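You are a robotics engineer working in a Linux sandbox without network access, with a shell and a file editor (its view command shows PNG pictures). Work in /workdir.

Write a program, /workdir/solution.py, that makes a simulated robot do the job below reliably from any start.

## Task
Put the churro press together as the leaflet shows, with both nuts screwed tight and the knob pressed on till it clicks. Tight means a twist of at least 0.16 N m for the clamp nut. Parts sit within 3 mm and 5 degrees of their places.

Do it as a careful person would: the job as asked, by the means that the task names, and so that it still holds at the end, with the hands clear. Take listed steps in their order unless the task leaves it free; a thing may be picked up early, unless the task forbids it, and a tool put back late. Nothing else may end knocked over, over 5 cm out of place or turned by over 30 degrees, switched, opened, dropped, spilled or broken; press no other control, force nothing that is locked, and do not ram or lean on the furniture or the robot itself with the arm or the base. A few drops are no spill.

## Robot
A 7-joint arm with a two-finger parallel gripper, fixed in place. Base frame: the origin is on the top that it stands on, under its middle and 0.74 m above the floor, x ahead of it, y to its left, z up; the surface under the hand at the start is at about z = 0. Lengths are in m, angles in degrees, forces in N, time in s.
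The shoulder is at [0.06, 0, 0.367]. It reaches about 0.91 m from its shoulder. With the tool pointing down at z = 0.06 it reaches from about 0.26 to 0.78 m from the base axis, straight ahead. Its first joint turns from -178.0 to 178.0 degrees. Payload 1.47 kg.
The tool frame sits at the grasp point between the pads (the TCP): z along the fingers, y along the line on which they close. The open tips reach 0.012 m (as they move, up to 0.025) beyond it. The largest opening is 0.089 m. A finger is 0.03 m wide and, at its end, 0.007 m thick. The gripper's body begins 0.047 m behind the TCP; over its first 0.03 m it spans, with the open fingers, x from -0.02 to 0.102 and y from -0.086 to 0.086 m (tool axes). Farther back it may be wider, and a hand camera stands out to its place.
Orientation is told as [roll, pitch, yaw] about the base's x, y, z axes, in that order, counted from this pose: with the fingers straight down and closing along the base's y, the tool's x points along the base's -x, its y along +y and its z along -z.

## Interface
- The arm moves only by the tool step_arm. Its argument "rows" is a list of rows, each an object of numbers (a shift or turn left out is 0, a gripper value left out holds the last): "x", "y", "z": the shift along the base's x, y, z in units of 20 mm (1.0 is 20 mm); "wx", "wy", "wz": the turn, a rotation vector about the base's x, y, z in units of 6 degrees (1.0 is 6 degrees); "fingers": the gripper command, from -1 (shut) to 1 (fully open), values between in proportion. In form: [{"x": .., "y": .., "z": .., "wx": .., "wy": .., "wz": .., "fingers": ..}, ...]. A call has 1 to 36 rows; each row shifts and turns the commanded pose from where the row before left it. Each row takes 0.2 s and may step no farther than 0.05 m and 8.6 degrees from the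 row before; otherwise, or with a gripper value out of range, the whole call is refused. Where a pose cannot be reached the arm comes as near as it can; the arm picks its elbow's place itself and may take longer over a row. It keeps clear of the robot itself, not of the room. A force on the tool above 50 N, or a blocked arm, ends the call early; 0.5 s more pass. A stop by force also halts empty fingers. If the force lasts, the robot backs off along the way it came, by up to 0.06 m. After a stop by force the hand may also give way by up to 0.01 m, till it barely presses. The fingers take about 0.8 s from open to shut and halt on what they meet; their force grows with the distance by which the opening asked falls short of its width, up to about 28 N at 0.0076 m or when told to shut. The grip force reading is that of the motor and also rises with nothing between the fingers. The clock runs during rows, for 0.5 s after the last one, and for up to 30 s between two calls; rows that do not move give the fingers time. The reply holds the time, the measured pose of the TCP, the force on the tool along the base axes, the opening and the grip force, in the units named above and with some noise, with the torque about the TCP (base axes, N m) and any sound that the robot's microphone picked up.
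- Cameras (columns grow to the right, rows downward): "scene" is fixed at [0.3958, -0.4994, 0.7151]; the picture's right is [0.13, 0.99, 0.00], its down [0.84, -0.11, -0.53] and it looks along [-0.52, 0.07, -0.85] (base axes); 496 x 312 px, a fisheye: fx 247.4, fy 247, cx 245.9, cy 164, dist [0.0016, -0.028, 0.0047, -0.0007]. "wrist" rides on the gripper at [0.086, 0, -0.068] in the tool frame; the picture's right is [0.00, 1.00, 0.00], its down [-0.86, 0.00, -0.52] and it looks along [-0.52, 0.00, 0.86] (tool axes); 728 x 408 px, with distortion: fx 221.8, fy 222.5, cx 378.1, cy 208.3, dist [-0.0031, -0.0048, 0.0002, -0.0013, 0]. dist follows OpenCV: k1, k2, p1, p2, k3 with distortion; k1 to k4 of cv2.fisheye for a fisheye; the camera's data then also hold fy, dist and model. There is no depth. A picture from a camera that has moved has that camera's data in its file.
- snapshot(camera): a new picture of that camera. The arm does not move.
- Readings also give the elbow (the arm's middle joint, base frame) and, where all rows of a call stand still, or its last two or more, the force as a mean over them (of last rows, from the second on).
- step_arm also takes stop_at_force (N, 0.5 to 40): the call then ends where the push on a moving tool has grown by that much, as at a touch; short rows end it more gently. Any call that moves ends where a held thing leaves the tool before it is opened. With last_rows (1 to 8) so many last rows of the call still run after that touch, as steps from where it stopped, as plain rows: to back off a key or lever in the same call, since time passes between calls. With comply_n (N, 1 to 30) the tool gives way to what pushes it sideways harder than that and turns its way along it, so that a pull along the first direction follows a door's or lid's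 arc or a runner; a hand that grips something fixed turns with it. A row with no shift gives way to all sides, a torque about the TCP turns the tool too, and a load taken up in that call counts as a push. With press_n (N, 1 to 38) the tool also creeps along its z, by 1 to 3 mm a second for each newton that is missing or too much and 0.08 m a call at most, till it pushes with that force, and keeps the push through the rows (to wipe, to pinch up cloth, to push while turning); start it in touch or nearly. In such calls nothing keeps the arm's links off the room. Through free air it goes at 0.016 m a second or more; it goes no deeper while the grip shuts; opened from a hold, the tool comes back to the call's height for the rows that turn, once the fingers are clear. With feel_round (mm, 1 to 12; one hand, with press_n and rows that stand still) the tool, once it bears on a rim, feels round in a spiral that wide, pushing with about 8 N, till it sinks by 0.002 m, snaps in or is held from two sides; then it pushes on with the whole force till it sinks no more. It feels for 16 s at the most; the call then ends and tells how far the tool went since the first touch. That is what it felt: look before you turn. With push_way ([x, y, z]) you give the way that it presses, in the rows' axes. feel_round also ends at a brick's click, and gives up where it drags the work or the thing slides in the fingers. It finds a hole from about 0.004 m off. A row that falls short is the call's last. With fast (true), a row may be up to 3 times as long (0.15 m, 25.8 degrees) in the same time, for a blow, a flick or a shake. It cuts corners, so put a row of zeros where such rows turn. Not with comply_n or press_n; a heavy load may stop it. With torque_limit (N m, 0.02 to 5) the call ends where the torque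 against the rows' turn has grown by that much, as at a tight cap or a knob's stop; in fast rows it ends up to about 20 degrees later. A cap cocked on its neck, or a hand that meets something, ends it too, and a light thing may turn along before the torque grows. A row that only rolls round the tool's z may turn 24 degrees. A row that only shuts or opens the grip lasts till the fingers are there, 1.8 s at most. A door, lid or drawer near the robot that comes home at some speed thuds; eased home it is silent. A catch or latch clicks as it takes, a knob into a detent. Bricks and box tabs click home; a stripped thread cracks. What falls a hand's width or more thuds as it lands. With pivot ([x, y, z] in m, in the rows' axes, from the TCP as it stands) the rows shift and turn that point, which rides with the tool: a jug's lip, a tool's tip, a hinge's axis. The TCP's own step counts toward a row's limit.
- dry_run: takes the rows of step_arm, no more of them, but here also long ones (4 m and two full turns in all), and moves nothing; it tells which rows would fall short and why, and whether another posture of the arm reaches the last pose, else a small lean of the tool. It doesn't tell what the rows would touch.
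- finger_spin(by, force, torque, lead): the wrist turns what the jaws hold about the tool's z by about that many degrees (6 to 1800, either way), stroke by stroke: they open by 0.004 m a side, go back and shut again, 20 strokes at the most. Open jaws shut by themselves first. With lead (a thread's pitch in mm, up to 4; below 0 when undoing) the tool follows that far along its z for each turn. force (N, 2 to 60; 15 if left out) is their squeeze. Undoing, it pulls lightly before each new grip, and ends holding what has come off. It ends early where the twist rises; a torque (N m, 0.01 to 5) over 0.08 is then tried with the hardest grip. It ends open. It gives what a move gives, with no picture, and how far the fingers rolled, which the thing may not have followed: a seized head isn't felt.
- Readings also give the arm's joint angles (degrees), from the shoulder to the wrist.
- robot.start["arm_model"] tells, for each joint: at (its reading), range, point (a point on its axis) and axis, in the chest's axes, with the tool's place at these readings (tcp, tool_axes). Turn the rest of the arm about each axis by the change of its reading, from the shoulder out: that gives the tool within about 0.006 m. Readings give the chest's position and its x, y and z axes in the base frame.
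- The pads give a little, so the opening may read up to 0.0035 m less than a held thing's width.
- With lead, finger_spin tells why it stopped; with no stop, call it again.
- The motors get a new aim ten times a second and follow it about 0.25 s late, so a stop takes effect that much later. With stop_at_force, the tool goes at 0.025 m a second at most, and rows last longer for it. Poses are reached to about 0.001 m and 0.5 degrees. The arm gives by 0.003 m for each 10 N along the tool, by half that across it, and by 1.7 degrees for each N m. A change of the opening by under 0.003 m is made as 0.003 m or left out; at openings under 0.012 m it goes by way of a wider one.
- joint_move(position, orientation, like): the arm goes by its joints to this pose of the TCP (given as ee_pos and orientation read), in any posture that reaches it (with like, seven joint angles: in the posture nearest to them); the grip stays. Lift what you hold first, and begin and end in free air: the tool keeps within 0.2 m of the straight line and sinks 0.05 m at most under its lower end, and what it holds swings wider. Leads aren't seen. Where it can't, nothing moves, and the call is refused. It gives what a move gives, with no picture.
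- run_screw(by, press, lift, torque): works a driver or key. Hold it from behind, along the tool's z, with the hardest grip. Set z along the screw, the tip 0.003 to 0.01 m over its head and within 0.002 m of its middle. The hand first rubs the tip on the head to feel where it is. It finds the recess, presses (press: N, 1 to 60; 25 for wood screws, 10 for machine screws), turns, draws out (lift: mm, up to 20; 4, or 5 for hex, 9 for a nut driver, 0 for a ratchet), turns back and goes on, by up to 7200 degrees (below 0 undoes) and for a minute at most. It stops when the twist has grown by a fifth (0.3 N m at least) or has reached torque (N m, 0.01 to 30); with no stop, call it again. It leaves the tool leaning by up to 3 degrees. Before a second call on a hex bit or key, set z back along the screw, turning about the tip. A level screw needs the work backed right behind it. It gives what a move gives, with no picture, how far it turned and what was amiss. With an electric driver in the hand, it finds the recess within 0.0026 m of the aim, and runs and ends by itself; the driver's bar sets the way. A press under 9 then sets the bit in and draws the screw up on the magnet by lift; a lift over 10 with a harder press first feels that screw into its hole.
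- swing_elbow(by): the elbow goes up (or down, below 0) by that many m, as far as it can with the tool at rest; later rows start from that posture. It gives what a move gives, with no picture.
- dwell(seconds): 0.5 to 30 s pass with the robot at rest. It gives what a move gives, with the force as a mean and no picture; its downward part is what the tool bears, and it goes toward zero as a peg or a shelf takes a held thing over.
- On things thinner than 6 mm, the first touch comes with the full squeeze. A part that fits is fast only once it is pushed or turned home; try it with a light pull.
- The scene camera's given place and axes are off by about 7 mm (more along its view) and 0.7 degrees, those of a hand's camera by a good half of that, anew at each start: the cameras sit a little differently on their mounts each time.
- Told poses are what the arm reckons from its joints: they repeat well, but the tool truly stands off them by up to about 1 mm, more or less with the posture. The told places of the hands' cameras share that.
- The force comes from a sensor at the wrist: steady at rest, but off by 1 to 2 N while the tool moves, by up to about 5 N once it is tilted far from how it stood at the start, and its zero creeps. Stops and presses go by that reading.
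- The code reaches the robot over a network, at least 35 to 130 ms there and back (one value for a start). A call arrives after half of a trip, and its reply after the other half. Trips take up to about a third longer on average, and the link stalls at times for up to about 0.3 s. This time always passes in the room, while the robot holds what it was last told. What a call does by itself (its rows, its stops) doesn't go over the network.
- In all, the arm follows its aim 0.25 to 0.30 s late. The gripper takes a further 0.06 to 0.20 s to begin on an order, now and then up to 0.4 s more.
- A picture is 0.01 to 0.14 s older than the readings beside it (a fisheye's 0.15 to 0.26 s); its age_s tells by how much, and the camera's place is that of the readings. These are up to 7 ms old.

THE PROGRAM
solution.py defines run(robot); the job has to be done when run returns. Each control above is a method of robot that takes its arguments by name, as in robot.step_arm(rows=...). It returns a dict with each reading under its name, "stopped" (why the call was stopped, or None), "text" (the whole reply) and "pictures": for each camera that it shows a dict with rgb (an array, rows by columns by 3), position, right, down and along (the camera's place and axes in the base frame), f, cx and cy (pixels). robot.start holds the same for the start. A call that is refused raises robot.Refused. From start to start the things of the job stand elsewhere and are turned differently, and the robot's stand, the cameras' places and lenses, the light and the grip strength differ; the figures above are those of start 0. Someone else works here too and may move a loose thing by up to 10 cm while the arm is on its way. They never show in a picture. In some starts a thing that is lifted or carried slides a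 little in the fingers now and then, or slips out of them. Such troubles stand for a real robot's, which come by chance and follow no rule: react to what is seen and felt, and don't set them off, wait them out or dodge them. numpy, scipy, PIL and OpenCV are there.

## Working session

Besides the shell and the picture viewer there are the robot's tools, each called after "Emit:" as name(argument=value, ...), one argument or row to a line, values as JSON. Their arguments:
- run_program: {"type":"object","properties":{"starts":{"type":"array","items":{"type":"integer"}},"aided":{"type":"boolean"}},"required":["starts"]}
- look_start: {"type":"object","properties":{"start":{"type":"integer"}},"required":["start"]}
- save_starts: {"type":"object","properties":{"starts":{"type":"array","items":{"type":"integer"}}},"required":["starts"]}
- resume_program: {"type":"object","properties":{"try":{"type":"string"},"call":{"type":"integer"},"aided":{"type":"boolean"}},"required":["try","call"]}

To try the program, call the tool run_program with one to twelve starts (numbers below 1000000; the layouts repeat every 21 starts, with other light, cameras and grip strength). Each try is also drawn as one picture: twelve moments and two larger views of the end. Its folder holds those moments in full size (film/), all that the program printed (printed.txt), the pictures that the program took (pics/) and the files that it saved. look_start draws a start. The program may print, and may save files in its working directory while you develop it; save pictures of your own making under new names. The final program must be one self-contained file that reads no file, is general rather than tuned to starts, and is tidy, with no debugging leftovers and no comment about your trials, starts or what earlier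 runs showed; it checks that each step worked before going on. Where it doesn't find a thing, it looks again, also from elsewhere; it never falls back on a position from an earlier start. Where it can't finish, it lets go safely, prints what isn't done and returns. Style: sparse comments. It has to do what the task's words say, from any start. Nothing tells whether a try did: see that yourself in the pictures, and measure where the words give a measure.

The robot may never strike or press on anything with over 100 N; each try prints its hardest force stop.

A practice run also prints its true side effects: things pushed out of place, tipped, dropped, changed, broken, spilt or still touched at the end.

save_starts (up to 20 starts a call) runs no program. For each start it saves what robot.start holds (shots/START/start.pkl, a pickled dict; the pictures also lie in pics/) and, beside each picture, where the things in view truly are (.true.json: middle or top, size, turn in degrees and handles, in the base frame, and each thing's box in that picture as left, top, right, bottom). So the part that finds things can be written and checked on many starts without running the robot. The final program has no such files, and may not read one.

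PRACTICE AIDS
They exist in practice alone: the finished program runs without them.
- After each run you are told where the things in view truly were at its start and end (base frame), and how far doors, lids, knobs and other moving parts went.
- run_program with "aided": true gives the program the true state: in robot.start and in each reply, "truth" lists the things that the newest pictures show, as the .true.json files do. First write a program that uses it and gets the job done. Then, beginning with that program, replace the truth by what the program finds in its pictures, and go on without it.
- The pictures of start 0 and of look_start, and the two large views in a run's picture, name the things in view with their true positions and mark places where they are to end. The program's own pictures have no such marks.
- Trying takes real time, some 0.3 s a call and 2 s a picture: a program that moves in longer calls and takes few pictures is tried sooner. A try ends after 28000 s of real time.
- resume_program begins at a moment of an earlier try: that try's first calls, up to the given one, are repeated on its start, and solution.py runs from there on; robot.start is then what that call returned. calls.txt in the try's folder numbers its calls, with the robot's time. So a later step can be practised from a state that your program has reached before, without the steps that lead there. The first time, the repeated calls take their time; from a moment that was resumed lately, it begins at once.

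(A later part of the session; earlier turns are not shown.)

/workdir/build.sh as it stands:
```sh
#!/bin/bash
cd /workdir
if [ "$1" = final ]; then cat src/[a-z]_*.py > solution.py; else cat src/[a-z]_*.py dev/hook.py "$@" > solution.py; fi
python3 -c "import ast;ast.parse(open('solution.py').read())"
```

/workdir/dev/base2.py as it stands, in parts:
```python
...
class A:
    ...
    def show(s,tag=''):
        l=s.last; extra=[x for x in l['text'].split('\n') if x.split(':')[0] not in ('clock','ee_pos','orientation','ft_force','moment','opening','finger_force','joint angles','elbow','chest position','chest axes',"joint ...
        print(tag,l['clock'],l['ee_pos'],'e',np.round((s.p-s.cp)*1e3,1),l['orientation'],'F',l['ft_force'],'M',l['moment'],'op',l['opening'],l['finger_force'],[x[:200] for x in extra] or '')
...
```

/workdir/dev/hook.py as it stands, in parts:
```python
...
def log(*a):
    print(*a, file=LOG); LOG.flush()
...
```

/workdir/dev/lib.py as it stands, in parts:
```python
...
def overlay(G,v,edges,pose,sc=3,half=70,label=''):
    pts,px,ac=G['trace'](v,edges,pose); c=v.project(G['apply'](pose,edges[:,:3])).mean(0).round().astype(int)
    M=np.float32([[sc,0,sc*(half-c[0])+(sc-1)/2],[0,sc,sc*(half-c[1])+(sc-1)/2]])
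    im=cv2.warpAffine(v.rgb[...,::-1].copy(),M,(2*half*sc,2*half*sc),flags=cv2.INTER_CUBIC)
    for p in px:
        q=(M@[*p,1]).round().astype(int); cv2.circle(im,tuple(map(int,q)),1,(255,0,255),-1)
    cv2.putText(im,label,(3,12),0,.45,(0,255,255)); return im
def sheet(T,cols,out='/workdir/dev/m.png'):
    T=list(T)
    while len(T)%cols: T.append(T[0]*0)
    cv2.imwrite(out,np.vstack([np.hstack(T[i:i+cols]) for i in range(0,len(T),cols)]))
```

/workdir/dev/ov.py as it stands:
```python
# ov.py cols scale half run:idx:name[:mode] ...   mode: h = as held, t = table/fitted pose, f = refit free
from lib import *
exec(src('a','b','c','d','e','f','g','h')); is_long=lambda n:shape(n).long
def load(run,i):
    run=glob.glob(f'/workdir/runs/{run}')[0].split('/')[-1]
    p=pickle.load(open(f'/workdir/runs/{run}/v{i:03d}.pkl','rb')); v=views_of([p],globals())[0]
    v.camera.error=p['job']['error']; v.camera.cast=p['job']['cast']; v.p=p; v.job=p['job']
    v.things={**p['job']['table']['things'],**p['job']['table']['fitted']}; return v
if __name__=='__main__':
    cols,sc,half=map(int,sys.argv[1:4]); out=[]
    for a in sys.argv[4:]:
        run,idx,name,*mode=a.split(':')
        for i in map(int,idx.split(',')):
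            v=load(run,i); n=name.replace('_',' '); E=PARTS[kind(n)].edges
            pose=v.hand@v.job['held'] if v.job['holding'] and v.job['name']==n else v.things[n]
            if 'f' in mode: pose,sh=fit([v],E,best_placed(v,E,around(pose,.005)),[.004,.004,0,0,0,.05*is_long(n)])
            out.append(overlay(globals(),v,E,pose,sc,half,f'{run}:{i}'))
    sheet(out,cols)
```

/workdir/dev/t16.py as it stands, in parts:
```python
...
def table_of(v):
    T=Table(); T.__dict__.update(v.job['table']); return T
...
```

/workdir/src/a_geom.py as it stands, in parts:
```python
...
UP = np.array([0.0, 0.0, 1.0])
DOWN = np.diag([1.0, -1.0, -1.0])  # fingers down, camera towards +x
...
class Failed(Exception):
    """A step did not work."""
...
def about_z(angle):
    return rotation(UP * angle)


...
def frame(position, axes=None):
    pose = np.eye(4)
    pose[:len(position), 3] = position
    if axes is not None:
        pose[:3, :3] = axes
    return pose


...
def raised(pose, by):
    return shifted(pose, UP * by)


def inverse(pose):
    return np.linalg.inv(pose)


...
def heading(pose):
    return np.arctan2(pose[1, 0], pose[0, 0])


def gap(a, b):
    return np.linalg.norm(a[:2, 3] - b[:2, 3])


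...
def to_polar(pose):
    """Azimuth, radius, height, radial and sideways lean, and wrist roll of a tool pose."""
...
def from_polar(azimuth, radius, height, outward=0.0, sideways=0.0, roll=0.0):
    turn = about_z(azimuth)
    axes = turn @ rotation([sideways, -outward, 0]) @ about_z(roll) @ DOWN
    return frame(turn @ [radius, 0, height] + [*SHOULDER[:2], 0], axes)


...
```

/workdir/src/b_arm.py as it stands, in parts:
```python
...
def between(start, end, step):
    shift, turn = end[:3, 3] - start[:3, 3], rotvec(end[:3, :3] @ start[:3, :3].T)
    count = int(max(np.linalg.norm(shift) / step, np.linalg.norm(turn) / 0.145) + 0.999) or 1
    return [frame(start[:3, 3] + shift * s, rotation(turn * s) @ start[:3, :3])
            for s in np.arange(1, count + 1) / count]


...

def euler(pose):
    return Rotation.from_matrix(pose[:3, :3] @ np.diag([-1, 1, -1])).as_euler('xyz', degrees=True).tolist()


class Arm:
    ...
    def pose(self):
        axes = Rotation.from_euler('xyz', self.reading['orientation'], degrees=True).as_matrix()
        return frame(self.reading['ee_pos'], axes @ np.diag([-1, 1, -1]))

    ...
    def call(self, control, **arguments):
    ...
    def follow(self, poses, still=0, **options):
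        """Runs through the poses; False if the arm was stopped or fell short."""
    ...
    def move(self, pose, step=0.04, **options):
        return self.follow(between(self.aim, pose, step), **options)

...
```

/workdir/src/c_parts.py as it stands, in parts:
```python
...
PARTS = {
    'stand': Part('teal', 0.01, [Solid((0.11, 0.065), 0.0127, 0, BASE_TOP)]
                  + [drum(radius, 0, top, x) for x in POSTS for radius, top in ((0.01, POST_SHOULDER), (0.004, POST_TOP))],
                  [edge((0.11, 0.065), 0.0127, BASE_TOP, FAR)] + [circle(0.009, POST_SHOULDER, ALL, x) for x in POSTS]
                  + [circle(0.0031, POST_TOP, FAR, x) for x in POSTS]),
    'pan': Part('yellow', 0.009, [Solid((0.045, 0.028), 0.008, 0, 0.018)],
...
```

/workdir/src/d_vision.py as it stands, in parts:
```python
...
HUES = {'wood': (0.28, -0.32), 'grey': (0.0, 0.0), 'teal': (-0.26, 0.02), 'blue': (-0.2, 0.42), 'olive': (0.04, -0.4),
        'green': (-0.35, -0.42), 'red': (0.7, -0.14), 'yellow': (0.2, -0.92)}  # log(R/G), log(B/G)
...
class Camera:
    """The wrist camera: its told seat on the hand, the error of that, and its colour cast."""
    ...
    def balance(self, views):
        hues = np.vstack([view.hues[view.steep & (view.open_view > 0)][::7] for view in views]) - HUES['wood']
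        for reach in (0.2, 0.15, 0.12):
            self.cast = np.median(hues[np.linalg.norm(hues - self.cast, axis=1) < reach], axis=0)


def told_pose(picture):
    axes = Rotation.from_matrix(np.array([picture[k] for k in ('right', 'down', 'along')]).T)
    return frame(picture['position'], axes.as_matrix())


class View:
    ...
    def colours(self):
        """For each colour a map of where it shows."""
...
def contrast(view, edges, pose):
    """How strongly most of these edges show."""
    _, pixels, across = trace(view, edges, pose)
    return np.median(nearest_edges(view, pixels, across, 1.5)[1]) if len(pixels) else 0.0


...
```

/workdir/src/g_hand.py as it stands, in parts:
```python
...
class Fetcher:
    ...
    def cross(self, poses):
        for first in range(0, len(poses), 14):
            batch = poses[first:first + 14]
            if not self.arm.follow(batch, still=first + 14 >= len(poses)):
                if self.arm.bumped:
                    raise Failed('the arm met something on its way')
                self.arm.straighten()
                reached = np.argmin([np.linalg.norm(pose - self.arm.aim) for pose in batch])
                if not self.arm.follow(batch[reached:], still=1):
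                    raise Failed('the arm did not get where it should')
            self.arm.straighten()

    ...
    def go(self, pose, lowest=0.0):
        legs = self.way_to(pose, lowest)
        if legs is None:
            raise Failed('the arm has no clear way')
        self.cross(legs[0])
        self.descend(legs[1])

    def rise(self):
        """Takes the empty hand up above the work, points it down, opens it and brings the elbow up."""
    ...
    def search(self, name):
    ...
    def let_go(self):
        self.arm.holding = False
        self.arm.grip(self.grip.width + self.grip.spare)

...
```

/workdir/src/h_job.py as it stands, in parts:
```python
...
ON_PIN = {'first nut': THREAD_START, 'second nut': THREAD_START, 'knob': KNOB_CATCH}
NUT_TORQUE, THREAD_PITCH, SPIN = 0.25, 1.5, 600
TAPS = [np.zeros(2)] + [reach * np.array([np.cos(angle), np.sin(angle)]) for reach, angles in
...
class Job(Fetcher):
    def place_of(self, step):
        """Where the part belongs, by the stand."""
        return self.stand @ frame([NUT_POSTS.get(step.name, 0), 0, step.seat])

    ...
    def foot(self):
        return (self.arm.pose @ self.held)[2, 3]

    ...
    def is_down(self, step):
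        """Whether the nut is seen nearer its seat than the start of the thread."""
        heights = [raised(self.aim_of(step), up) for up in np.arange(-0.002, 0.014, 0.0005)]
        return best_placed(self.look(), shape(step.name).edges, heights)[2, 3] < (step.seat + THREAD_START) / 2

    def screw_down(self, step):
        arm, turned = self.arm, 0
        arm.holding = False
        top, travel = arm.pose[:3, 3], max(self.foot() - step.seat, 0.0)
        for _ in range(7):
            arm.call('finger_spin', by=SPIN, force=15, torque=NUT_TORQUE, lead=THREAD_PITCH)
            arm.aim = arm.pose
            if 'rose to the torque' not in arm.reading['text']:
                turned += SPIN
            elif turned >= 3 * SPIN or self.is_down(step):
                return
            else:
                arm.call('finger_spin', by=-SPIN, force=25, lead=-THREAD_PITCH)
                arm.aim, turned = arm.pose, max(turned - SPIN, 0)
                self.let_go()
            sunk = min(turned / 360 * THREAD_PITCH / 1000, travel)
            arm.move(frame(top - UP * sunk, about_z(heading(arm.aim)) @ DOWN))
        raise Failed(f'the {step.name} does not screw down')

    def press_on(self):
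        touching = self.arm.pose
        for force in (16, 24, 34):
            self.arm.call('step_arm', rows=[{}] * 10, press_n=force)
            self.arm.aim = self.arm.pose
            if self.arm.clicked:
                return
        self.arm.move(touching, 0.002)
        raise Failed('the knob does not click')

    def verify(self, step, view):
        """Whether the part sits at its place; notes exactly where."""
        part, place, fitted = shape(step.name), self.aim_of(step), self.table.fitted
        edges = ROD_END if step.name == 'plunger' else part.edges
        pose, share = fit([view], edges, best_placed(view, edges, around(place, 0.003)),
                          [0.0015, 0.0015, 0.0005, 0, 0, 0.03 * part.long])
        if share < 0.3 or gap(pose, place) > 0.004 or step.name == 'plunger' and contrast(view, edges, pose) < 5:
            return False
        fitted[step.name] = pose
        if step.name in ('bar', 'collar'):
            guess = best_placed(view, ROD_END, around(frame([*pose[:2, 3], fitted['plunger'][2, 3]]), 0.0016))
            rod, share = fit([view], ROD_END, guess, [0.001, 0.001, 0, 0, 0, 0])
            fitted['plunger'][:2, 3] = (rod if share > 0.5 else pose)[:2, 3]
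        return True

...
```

View /tmp/a.png

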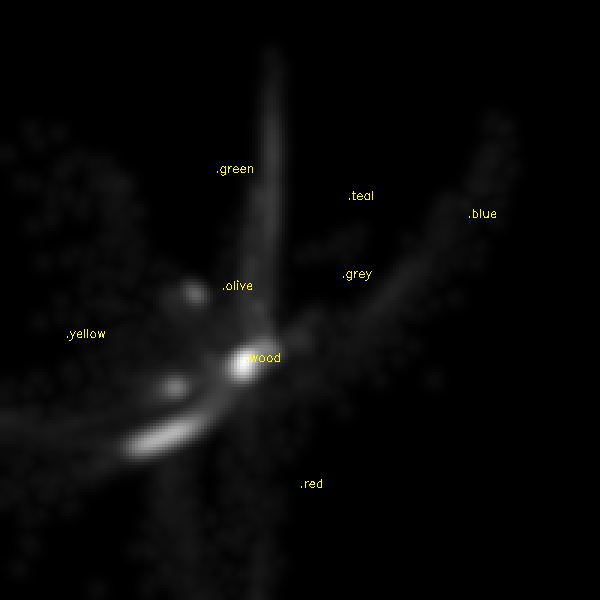

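```bash
cd /workdir/dev; cat > t30.py <<'E'
import glob,re,pickle
out=[]
for f in sorted(glob.glob('/workdir/runs/0[23][1289]_*/log.txt')):
    cur=None
    for l in open(f):
        if l.startswith('> screw_down'): cur=[]
        m=re.search(r'finge (-?\d+).*fingers rolled: (-?[\d.]+)',l)
        if m and cur is not None: cur.append((int(float(m.group(2))),'T' if 'rose to' in l else '?' if 'stopped' in l else ''))
        if l.startswith(('< screw_down','! screw_down')):
            out.append((sum(a for a,b in cur),f.split('/')[3][-7:],''.join(f'{a}{b} ' for a,b in cur))); cur=None
out.sort(); print(len(out)); print([o[0] for o in out])
for o in out[:6]+out[-4:]: print(o)
for o in out:
    if not re.fullmatch(r'(600 )+\d+T ',o[2]): print('odd',o)
E
python3 t30.py; cd ..; awk '/> put_in bar/{f=1} /> fit_part first/{f=0} f' runs/032_start54/log.txt | grep -E 'verify|fit <|picture|lower None' | head -30 | cut -c1-150
```

```text
78
[587, 2103, 2112, 2123, 2133, 2134, 2135, 2135, 2135, 2138, 2139, 2141, 2142, 2142, 2143, 2143, 2144, 2144, 2146, 2147, 2147, 2147, 2147, 2150, 2150, 2152, 2153, 2154, 2155, 2156, 2158, 2159, 2160, 2160, 2160, 2161, 2161, 2162, 2162, 2166, 2167, 2167, 2169, 2169, 2170, 2170, 2171, 2172, 2172, 2172, 2175, 2177, 2180, 2181, 2182, 2182, 2184, 2196, 2197, 2199, 2203, 2208, 2218, 2221, 2232, 2245, 2264, 2264, 2269, 2284, 2305, 2312, 2346, 2351, 2361, 2367, 2380, 4501]
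(587, 'start57', '41? 300 230 16T ')
(2103, 'start36', '600 600 350T -600 600 553T ')
(2112, 'start27', '1080 900 132T ')
(2123, 'start31', '872 931 320T ')
(2133, 'start58', '600 600 600 333T ')
(2134, 'start22', '600 600 600 334T ')
(2361, 'start34', '600 600 600 561T ')
(2367, 'start45', '600 600 600 567T ')
(2380, 'start40', '600 600 600 580T ')
(4501, 'start28', '901 900 900 900 900 ')
odd (587, 'start57', '41? 300 230 16T ')
odd (2103, 'start36', '600 600 350T -600 600 553T ')
odd (2112, 'start27', '1080 900 132T ')
odd (2123, 'start31', '872 931 320T ')
odd (2138, 'start31', '691 910 537T ')
odd (2141, 'start26', '1061 689 391T ')
odd (2142, 'start21', '1050 910 182T ')
odd (2142, 'start25', '1060 900 182T ')
odd (2143, '_start9', '1060 900 183T ')
odd (2147, 'start26', '1100 900 147T ')
odd (2154, 'start25', '1050 900 204T ')
odd (2155, 'start33', '911 920 324T ')
odd (2184, 'start15', '759 898 527T ')
odd (2208, 'start15', '801 901 506T ')
odd (2269, '_start9', '1060 900 309T ')
odd (2305, 'start27', '1060 930 315T ')
odd (2312, 'start21', '1060 890 362T ')
odd (4501, 'start28', '901 900 900 900 900 ')
   #241 picture v054
< lower None <444.2 90.6 107.0 h33.5 t0.1>
   #244 picture v055
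   #250 picture v056
> verify barrel v56
  fit <443.6 91.7 107.9 h38.5 t0.0> inhand <1.4 1.0 168.4 h156.6 t179.6> 0.89
< verify True
   #254 picture v057
   #257 picture v058
  fit <237.7 163.1 0.0 h-0.0 t0.0> inhand <1.9 2.7 211.4 h-137.0 t179.6> 0.67
  fit <237.7 163.1 0.0 h-0.0 t0.0> inhand <1.9 2.7 211.4 h-137.0 t179.6> 0.67
   #261 picture v059
  fit <237.0 163.7 0.1 h-0.0 t0.0> inhand <-0.4 1.0 152.1 h-137.0 t179.5> 0.70
   #268 picture v060
  fit <236.8 163.5 -0.2 h0.0 t0.1> inhand <-0.6 1.0 152.4 h-137.0 t179.5> 0.71
  fit <443.6 92.5 243.7 h-31.4 t0.1> inhand <-0.2 0.8 152.2 h-137.0 t179.6> 0.71
  fit <443.9 92.5 245.5 h-31.4 t3.0> inhand <0.1 0.7 150.4 h-137.0 t177.0> 0.79
< lower None <444.5 91.5 107.6 h-31.4 t0.2>
   #277 picture v061
> verify plunger v61
  fit <441.8 91.4 108.0 h38.5 t0.0> inhand <-0.4 2.5 213.1 h153.0 t179.1> 0.88
< verify True
   #281 picture v062
   #284 picture v063
  fit <154.9 -143.3 0.0 h35.9 t0.0> inhand <-67.2 2.1 90.1 h-179.9 t174.0> 0.95
  fit <154.9 -143.3 0.0 h35.9 t0.0> inhand <-67.2 2.1 90.1 h-179.9 t174.0> 0.95
   #288 picture v064
  fit <155.2 -143.9 0.2 h36.2 t0.0> inhand <-71.9 1.7 30.0 h179.8 t174.0> 0.93
   #302 picture v065
   #305 picture v066
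```

Emit:
save_starts(
  starts=[100,101,102,103,104,105,106,107,108,109,110,111,112,113,114,115,116,117,118,119],
)

```text
shots/100: start.pkl, pics/000_scene.true.json, pics/000_wrist.true.json
shots/101: start.pkl, pics/000_scene.true.json, pics/000_wrist.true.json
shots/102: start.pkl, pics/000_scene.true.json, pics/000_wrist.true.json
shots/103: start.pkl, pics/000_scene.true.json, pics/000_wrist.true.json
shots/104: start.pkl, pics/000_scene.true.json, pics/000_wrist.true.json
shots/105: start.pkl, pics/000_scene.true.json, pics/000_wrist.true.json
shots/106: start.pkl, pics/000_scene.true.json, pics/000_wrist.true.json
shots/107: start.pkl, pics/000_scene.true.json, pics/000_wrist.true.json
shots/108: start.pkl, pics/000_scene.true.json, pics/000_wrist.true.json
shots/109: start.pkl, pics/000_scene.true.json, pics/000_wrist.true.json
shots/110: start.pkl, pics/000_scene.true.json, pics/000_wrist.true.json
shots/111: start.pkl, pics/000_scene.true.json, pics/000_wrist.true.json
shots/112: start.pkl, pics/000_scene.true.json, pics/000_wrist.true.json
shots/113: start.pkl, pics/000_scene.true.json, pics/000_wrist.true.json
shots/114: start.pkl, pics/000_scene.true.json, pics/000_wrist.true.json
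shots/115: start.pkl, pics/000_scene.true.json, pics/000_wrist.true.json
shots/116: start.pkl, pics/000_scene.true.json, pics/000_wrist.true.json
shots/117: start.pkl, pics/000_scene.true.json, pics/000_wrist.true.json
shots/118: start.pkl, pics/000_scene.true.json, pics/000_wrist.true.json
shots/119: start.pkl, pics/000_scene.true.json, pics/000_wrist.true.json
```

```bash
cd /workdir; grep -E 'finge |is_down' runs/031_start36/log.txt | sed -E 's/ t [0-9.]+//' | cut -c1-260 | head -16;  grep -A3 '> verify bar' runs/032_start54/log.txt | cut -c1-150; cd dev; cat > t31.py <<'E'
from t16 import *
import re
idx=[int(m) for m in re.findall(r'> verify bar v(\d+)',open('/workdir/runs/032_start54/log.txt').read())]
out=[]
for i in idx:
    v=load('032_start54',i); T=table_of(v); p=T.things['stand']@frame([0,0,0.218]); p[:2,3]=T.fitted['plunger'][:2,3]
    print(p[:2,3], T.things['stand'][:2,3],[ (t['name'],t['centre']) for t in v.p['truth'] if t['name'] in ('guide bar','dough plunger')])
    out.append(overlay(globals(),v,PARTS['bar'].edges,p,2,150,str(i)))
sheet(out,2)
E
python3 t31.py; grep -n 'def sheet' -A4 lib.py
```

```text
   #380 finge 600 15 0.25 1.5 [0.2022, -0.1916, 0.2663] [-0.3, -0.7, 140.6] F [-0.6, -0.2, -0.2] M [0.03, -0.1, -0.01] op 0.045 0.0 J [-13, -56, -38, 162, -32, 71, 15] ['fingers rolled: 600.0', 'strokes: 5']
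   #382 finge 600 15 0.25 1.5 [0.2023, -0.1913, 0.2643] [0.3, -0.2, 81.0] F [-0.6, 0.2, -0.1] M [-0.03, -0.08, 0.0] op 0.045 0.1 J [-24, -51, -29, 164, -24, 66, 67] ['fingers rolled: 600.0', 'strokes: 5']
   #384 finge 600 15 0.25 1.5 [0.2024, -0.1912, 0.2605] [0.5, -0.2, -158.7] F [-0.7, -0.2, 0.0] M [0.02, -0.1, 0.0] op 0.045 0.0 J [6, -73, -51, 161, -49, 85, -30] ['fingers rolled: 600.0', 'strokes: 5']
   #386 finge 600 15 0.25 1.5 [0.2021, -0.191, 0.258] [-0.2, 0.4, -105.2] F [-0.6, 0.1, 0.0] M [-0.02, -0.09, 0.0] op 0.0443 0.1 J [13, -82, -55, 160, -54, 94, -78] ['fingers rolled: 344.0', 'strokes: 5', 'stopped: the twist at the wrist rose to the torque ask
   #423 finge 600 15 0.25 1.5 [0.2418, -0.0412, 0.2664] [-0.5, -0.7, -58.9] F [-0.2, 0.1, -0.4] M [-0.03, -0.02, 0.0] op 0.0477 0.0 J [16, -69, -26, 170, -25, 78, -109] ['fingers rolled: 600.0', 'strokes: 5']
   #425 finge 600 15 0.25 1.5 [0.2409, -0.0408, 0.2634] [0.0, -0.6, -119.2] F [-0.7, 0.3, 0.1] M [-0.05, -0.11, -0.01] op 0.045 0.0 J [13, -68, -24, 171, -23, 77, -51] ['fingers rolled: 600.0', 'strokes: 5']
   #427 finge 600 15 0.25 1.5 [0.2418, -0.0402, 0.261] [0.3, 0.3, -179.4] F [-0.7, 0.3, -0.5] M [-0.05, -0.1, -0.01] op 0.045 0.0 J [4, -66, -16, 172, -15, 73, 1] ['fingers rolled: 600.0', 'strokes: 5']
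   #429 finge 600 15 0.25 1.5 [0.2409, -0.0406, 0.2601] [-0.5, -0.1, -140.1] F [-0.6, 0.0, -0.3] M [0.0, -0.09, 0.0] op 0.045 0.1 J [21, -72, -31, 170, -30, 80, -24] ['fingers rolled: 346.0', 'strokes: 5', 'stopped: the twist at the wrist rose to the torque as
> verify barrel v56
  fit <443.6 91.7 107.9 h38.5 t0.0> inhand <1.4 1.0 168.4 h156.6 t179.6> 0.89
< verify True
< fit_part None
--
> verify bar v73
  fit <445.5 89.0 217.5 h38.4 t0.0> inhand <1.8 0.6 87.3 h-179.9 t179.9> 0.74
< verify False
   #334 step_ 1 t 601.9 [0.444, 0.0879, 0.3042] [0.1, 0.0, -141.5] F [0.3, -0.2, 0.1] M [0.05, 0.05, -0.01] op 0.0595 0.1 J [11, -13, 2, 135, 0, 58, -
--
> verify bar v74
  fit <444.9 88.7 217.4 h38.4 t0.0> inhand <1.6 -0.0 88.2 h134.2 t179.8> 0.81
< verify False
> search bar
[0.4418 0.0914] [0.4444 0.0899] [('dough plunger', [0.444, 0.092, 0.184]), ('guide bar', [0.445, 0.09, 0.225])]
[0.4418 0.0914] [0.4444 0.0899] [('dough plunger', [0.444, 0.092, 0.184]), ('guide bar', [0.445, 0.09, 0.225])]
24:def sheet(T,cols,out='/workdir/dev/m.png'):
25-    T=list(T)
26-    while len(T)%cols: T.append(T[0]*0)
27-    cv2.imwrite(out,np.vstack([np.hstack(T[i:i+cols]) for i in range(0,len(T),cols)]))
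```

```bash
cd /workdir; python3 - <<'E'
import pickle,glob
for f in sorted(glob.glob('runs/029_start36/v*.pkl')):
    s=pickle.load(open(f,'rb'))['state']
    if 'fingers rolled' in s['text']: print(f,{k:v for k,v in s.items() if k in ('fingers rolled','strokes','stopped')})
def sub(f,a,b,n=1):
    s=open(f).read(); assert s.count(a)>=1,(f,a); open(f,'w').write(s.replace(a,b) if n==0 else s.replace(a,b,n))
sub('src/d_vision.py','''        hues = np.vstack([view.hues[view.steep & (view.open_view > 0)][::7] for view in views]) - HUES['wood']
        for reach in (0.2, 0.15, 0.12):
            self.cast = np.median(hues[np.linalg.norm(hues - self.cast, axis=1) < reach], axis=0)
''','''        """Finds the cast under which both the table's wood and the room's grey show."""
        hues = np.vstack([view.hues[view.steep & (view.open_view > 0)][::41] for view in views])

        def like(colour, cast, reach=0.07):
            return hues[np.linalg.norm(hues - HUES[colour] - cast, axis=1) < reach] - HUES[colour]

        self.cast = max(product(np.arange(-0.4, 0.41, 0.04), repeat=2),
                        key=lambda cast: len(like('wood', cast)) * len(like('grey', cast)))
        for reach in (0.15, 0.12):
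            self.cast = np.median(like('wood', self.cast, reach), axis=0)
''')
sub('src/b_arm.py','''def euler(pose):''','''def stages(poses):
    """Cuts a route wherever it has turned so far round the base that the elbow may have strayed."""
    azimuths, first = [to_polar(pose)[0] for pose in poses], 0
    for last, azimuth in enumerate(azimuths):
        limit = 0.12 if abs(azimuths[-1] - azimuth) < 0.002 else 0.4
        if abs(azimuth - azimuths[first]) > limit or last in (first + 13, len(poses) - 1):
            yield poses[first:last + 1]
            first = last + 1


def euler(pose):''')
sub('src/g_hand.py','''        for first in range(0, len(poses), 14):
            batch = poses[first:first + 14]
            if not self.arm.follow(batch, still=first + 14 >= len(poses)):''','''        for batch in stages(poses):
            if not self.arm.follow(batch, still=batch[-1] is poses[-1]):''')
s=open('src/h_job.py').read()
a,b=s.index('    def screw_down'),s.index('    def press_on')
s=s[:a]+'''    def spin(self, by, **options):
        """Turns the nut by strokes and lets go of it; gives how far the fingers rolled."""
        self.arm.call('finger_spin', by=by, lead=THREAD_PITCH * np.sign(by), **options)
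        self.arm.aim = self.arm.pose
        return abs(self.arm.reading['fingers rolled']) * np.sign(by)

    def screw_down(self, step):
        """Turns the nut till the twist has risen twice running, with the hand set straight in between."""
        arm, turned, stalls = self.arm, 0, 0
        arm.holding = False
        top, travel = arm.pose[:3, 3], max(self.foot() - step.seat, 0.0)
        for _ in range(12):
            rolled = self.spin(SPIN, force=15, torque=NUT_TORQUE)
            turned += rolled
            stalls = stalls + 1 if 'rose to the torque' in arm.reading['text'] else 0
            cramped = not stalls and rolled < 0.9 * SPIN
            if stalls == 2:
                if turned > THREAD_TURN or self.is_down(step):
                    return
                turned, stalls = max(turned + self.spin(-SPIN, force=25), 0), 0
            self.let_go()
            hand = frame(top - UP * min(turned / 360 * THREAD_PITCH / 1000, travel), about_z(heading(arm.aim)) @ DOWN)
            if cramped:
                self.rise()
                hand = frame(hand[:3, 3], from_polar(*to_polar(hand)[:3])[:3, :3])
                self.go(raised(hand, 0.03))
                self.let_go()
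            arm.move(hand, 0.004, stop_at_force=6)
        raise Failed(f'the {step.name} does not screw down')

'''+s[b:]
s=s.replace('NUT_TORQUE, THREAD_PITCH, SPIN = 0.25, 1.5, 600','NUT_TORQUE, THREAD_PITCH, THREAD_TURN, SPIN = 0.25, 1.5, 1950, 600')
s=s.replace("if share < 0.3 or gap(pose, place) > 0.004 or step.name == 'plunger' and contrast(view, edges, pose) < 5:","""off = min(gap(pose, place), gap(pose, self.place_of(step)))
        if share < 0.3 or off > 0.004 or step.name == 'plunger' and contrast(view, edges, pose) < 5:""")
open('src/h_job.py','w').write(s)
E
cd dev; cat > t29.py <<'E'
from t16 import *
import os
for d in sorted(glob.glob('/workdir/runs/03[12]_start*')):
    run=d.split('/')[-1]; V=[load(run,i) for i in range(7)]; old=load(run,13).job['cast']; t=time.time()
    c=Camera(np.eye(4)); c.balance(V); print(run[-2:],old.round(2),c.cast.round(2),end='; ')
print(time.time()-t)
E
python3 t29.py
```

```text
runs/029_start36/v095.pkl {'stopped': 'the twist at the wrist rose to the torque asked for', 'fingers rolled': 350.0, 'strokes': 6}
runs/029_start36/v096.pkl {'stopped': 'the twist at the wrist rose to the torque asked for', 'fingers rolled': 553.0, 'strokes': 6}
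34 [-0.05  0.05] [-0.05  0.05]; 36 [-0.01  0.02] [-0.01  0.02]; 42 [-0.01 -0.01] [-0.01 -0.02]; 43 [0.04 0.05] [0.04 0.05]; 44 [ 0.07 -0.1 ] [ 0.07 -0.1 ]; 45 [ 0.06 -0.08] [ 0.07 -0.08]; 46 [ 0.03 -0.07] [ 0.03 -0.07]; 47 [-0.02 -0.  ] [-0.02  0.  ]; 48 [-0.07  0.14] [ 0.17 -0.13]; 49 [0.02 0.02] [0.02 0.02]; 50 [-0.02  0.03] [-0.02  0.03]; 51 [ 0.05 -0.08] [ 0.05 -0.08]; 52 [0.04 0.  ] [0.04 0.  ]; 53 [ 0.04 -0.04] [ 0.04 -0.04]; 54 [-0.   -0.02] [-0.   -0.02]; 55 [ 0.07 -0.06] [ 0.07 -0.06]; 56 [ 0.07 -0.09] [ 0.07 -0.09]; 57 [-0.03 -0.01] [-0.03 -0.01]; 58 [ 0.04 -0.03] [ 0.04 -0.03]; 59 [-0.01 -0.02] [-0.01 -0.02]; 0.8602941036224365
```

Emit:
save_starts(
  starts=[120,121,122,123,124,125,126,127,128,129,130,131,132,133,134,135,136,137,138,139],
)

```text
shots/120: start.pkl, pics/000_scene.true.json, pics/000_wrist.true.json
shots/121: start.pkl, pics/000_scene.true.json, pics/000_wrist.true.json
shots/122: start.pkl, pics/000_scene.true.json, pics/000_wrist.true.json
shots/123: start.pkl, pics/000_scene.true.json, pics/000_wrist.true.json
shots/124: start.pkl, pics/000_scene.true.json, pics/000_wrist.true.json
shots/125: start.pkl, pics/000_scene.true.json, pics/000_wrist.true.json
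shots/126: start.pkl, pics/000_scene.true.json, pics/000_wrist.true.json
shots/127: start.pkl, pics/000_scene.true.json, pics/000_wrist.true.json
shots/128: start.pkl, pics/000_scene.true.json, pics/000_wrist.true.json
shots/129: start.pkl, pics/000_scene.true.json, pics/000_wrist.true.json
shots/130: start.pkl, pics/000_scene.true.json, pics/000_wrist.true.json
shots/131: start.pkl, pics/000_scene.true.json, pics/000_wrist.true.json
shots/132: start.pkl, pics/000_scene.true.json, pics/000_wrist.true.json
shots/133: start.pkl, pics/000_scene.true.json, pics/000_wrist.true.json
shots/134: start.pkl, pics/000_scene.true.json, pics/000_wrist.true.json
shots/135: start.pkl, pics/000_scene.true.json, pics/000_wrist.true.json
shots/136: start.pkl, pics/000_scene.true.json, pics/000_wrist.true.json
shots/137: start.pkl, pics/000_scene.true.json, pics/000_wrist.true.json
shots/138: start.pkl, pics/000_scene.true.json, pics/000_wrist.true.json
shots/139: start.pkl, pics/000_scene.true.json, pics/000_wrist.true.json
```

Emit:
save_starts(
  starts=[140,141,142,143,144,145,146,147,148,149,150,151,152,153,154,155,156,157,158,159],
)

```text
shots/140: start.pkl, pics/000_scene.true.json, pics/000_wrist.true.json
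shots/141: start.pkl, pics/000_scene.true.json, pics/000_wrist.true.json
shots/142: start.pkl, pics/000_scene.true.json, pics/000_wrist.true.json
shots/143: start.pkl, pics/000_scene.true.json, pics/000_wrist.true.json
shots/144: start.pkl, pics/000_scene.true.json, pics/000_wrist.true.json
shots/145: start.pkl, pics/000_scene.true.json, pics/000_wrist.true.json
shots/146: start.pkl, pics/000_scene.true.json, pics/000_wrist.true.json
shots/147: start.pkl, pics/000_scene.true.json, pics/000_wrist.true.json
shots/148: start.pkl, pics/000_scene.true.json, pics/000_wrist.true.json
shots/149: start.pkl, pics/000_scene.true.json, pics/000_wrist.true.json
shots/150: start.pkl, pics/000_scene.true.json, pics/000_wrist.true.json
shots/151: start.pkl, pics/000_scene.true.json, pics/000_wrist.true.json
shots/152: start.pkl, pics/000_scene.true.json, pics/000_wrist.true.json
shots/153: start.pkl, pics/000_scene.true.json, pics/000_wrist.true.json
shots/154: start.pkl, pics/000_scene.true.json, pics/000_wrist.true.json
shots/155: start.pkl, pics/000_scene.true.json, pics/000_wrist.true.json
shots/156: start.pkl, pics/000_scene.true.json, pics/000_wrist.true.json
shots/157: start.pkl, pics/000_scene.true.json, pics/000_wrist.true.json
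shots/158: start.pkl, pics/000_scene.true.json, pics/000_wrist.true.json
shots/159: start.pkl, pics/000_scene.true.json, pics/000_wrist.true.json
```

Emit:
save_starts(
  starts=[160,161,162,163,164,165,166,167,168,169,170,171,172,173,174,175,176,177,178,179],
)

```text
shots/160: start.pkl, pics/000_scene.true.json, pics/000_wrist.true.json
shots/161: start.pkl, pics/000_scene.true.json, pics/000_wrist.true.json
shots/162: start.pkl, pics/000_scene.true.json, pics/000_wrist.true.json
shots/163: start.pkl, pics/000_scene.true.json, pics/000_wrist.true.json
shots/164: start.pkl, pics/000_scene.true.json, pics/000_wrist.true.json
shots/165: start.pkl, pics/000_scene.true.json, pics/000_wrist.true.json
shots/166: start.pkl, pics/000_scene.true.json, pics/000_wrist.true.json
shots/167: start.pkl, pics/000_scene.true.json, pics/000_wrist.true.json
shots/168: start.pkl, pics/000_scene.true.json, pics/000_wrist.true.json
shots/169: start.pkl, pics/000_scene.true.json, pics/000_wrist.true.json
shots/170: start.pkl, pics/000_scene.true.json, pics/000_wrist.true.json
shots/171: start.pkl, pics/000_scene.true.json, pics/000_wrist.true.json
shots/172: start.pkl, pics/000_scene.true.json, pics/000_wrist.true.json
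shots/173: start.pkl, pics/000_scene.true.json, pics/000_wrist.true.json
shots/174: start.pkl, pics/000_scene.true.json, pics/000_wrist.true.json
shots/175: start.pkl, pics/000_scene.true.json, pics/000_wrist.true.json
shots/176: start.pkl, pics/000_scene.true.json, pics/000_wrist.true.json
shots/177: start.pkl, pics/000_scene.true.json, pics/000_wrist.true.json
shots/178: start.pkl, pics/000_scene.true.json, pics/000_wrist.true.json
shots/179: start.pkl, pics/000_scene.true.json, pics/000_wrist.true.json
```

Emit:
save_starts(
  starts=[180,181,182,183,184,185,186,187,188,189,190,191,192,193,194,195,196,197,198,199],
)

```text
shots/180: start.pkl, pics/000_scene.true.json, pics/000_wrist.true.json
shots/181: start.pkl, pics/000_scene.true.json, pics/000_wrist.true.json
shots/182: start.pkl, pics/000_scene.true.json, pics/000_wrist.true.json
shots/183: start.pkl, pics/000_scene.true.json, pics/000_wrist.true.json
shots/184: start.pkl, pics/000_scene.true.json, pics/000_wrist.true.json
shots/185: start.pkl, pics/000_scene.true.json, pics/000_wrist.true.json
shots/186: start.pkl, pics/000_scene.true.json, pics/000_wrist.true.json
shots/187: start.pkl, pics/000_scene.true.json, pics/000_wrist.true.json
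shots/188: start.pkl, pics/000_scene.true.json, pics/000_wrist.true.json
shots/189: start.pkl, pics/000_scene.true.json, pics/000_wrist.true.json
shots/190: start.pkl, pics/000_scene.true.json, pics/000_wrist.true.json
shots/191: start.pkl, pics/000_scene.true.json, pics/000_wrist.true.json
shots/192: start.pkl, pics/000_scene.true.json, pics/000_wrist.true.json
shots/193: start.pkl, pics/000_scene.true.json, pics/000_wrist.true.json
shots/194: start.pkl, pics/000_scene.true.json, pics/000_wrist.true.json
shots/195: start.pkl, pics/000_scene.true.json, pics/000_wrist.true.json
shots/196: start.pkl, pics/000_scene.true.json, pics/000_wrist.true.json
shots/197: start.pkl, pics/000_scene.true.json, pics/000_wrist.true.json
shots/198: start.pkl, pics/000_scene.true.json, pics/000_wrist.true.json
shots/199: start.pkl, pics/000_scene.true.json, pics/000_wrist.true.json
```

```bash
cd /workdir/dev; cat > t32.py <<'E'
from t16 import *
import os
R=[]
for s in sorted(int(x) for x in os.listdir('/workdir/shots') if x.isdigit()):
    st=pickle.load(open(f'/workdir/shots/{s}/start.pkl','rb')); p=st['pictures']['wrist']
    hand=frame(st['ee_pos'],Rotation.from_euler('xyz',st['orientation'],degrees=True).as_matrix()@np.diag([-1,1,-1]))
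    c=Camera(inverse(hand)@told_pose(p)); v=View(p,0.089,c); c.balance([v])
    g=np.asarray(p['rgb'],np.float32)[...,1]; wood=(v.colours['wood']>0)&(v.open_view>0)
    k=np.float32([[1,-2,1],[-2,4,-2],[1,-2,1]]); noise=np.median(abs(cv2.filter2D(g,-1,k))[wood])/4
    gb=[cv2.GaussianBlur(g,(0,0),s_) for s_ in (0.7,2)]; gr=[np.hypot(*np.gradient(x)) for x in gb]; m=gr[1]>np.percentile(gr[1],99)
    R.append((s,*c.cast,np.median(g[wood]),noise,np.percentile(gr[0][m],80)/np.percentile(gr[1][m],80),p['f'],wood.mean()))
R=np.array(R); print(len(R))
for k,n in enumerate(['red','blue','light','noise','sharp','f'],1):
    o=np.argsort(R[:,k]); print(n,'low',[(int(R[i,0]),round(float(R[i,k]),2)) for i in o[:5]],'med %.2f'%np.median(R[:,k]),'high',[(int(R[i,0]),round(float(R[i,k]),2)) for i in o[-5:]])
E
python3 t32.py
```

```text
120
red low [(120, -0.03), (114, -0.03), (135, -0.03), (123, -0.03), (154, -0.03)] med 0.03 high [(117, 0.09), (110, 0.09), (17, 0.1), (124, 0.1), (104, 0.11)]
blue low [(124, -0.17), (10, -0.12), (188, -0.11), (17, -0.11), (115, -0.11)] med -0.04 high [(135, 0.03), (167, 0.03), (114, 0.04), (123, 0.05), (157, 0.05)]
light low [(119, 55.0), (174, 64.0), (161, 70.0), (141, 71.0), (137, 71.0)] med 91.00 high [(118, 122.0), (13, 128.0), (126, 131.0), (146, 134.0), (121, 137.0)]
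noise low [(0, 0.5), (3, 0.5), (5, 0.5), (4, 0.5), (6, 0.5)] med 0.75 high [(109, 1.25), (127, 1.25), (157, 1.25), (182, 1.25), (198, 1.25)]
sharp low [(124, 1.62), (100, 1.63), (173, 1.64), (194, 1.65), (171, 1.65)] med 1.94 high [(180, 2.19), (164, 2.23), (184, 2.25), (139, 2.27), (157, 2.27)]
f low [(0, 221.8), (1, 221.8), (2, 221.8), (3, 221.8), (4, 221.8)] med 221.80 high [(195, 221.8), (196, 221.8), (197, 221.8), (198, 221.8), (199, 221.8)]
```

```bash
cd /workdir; ./build.sh
```

```text
(no output)
```

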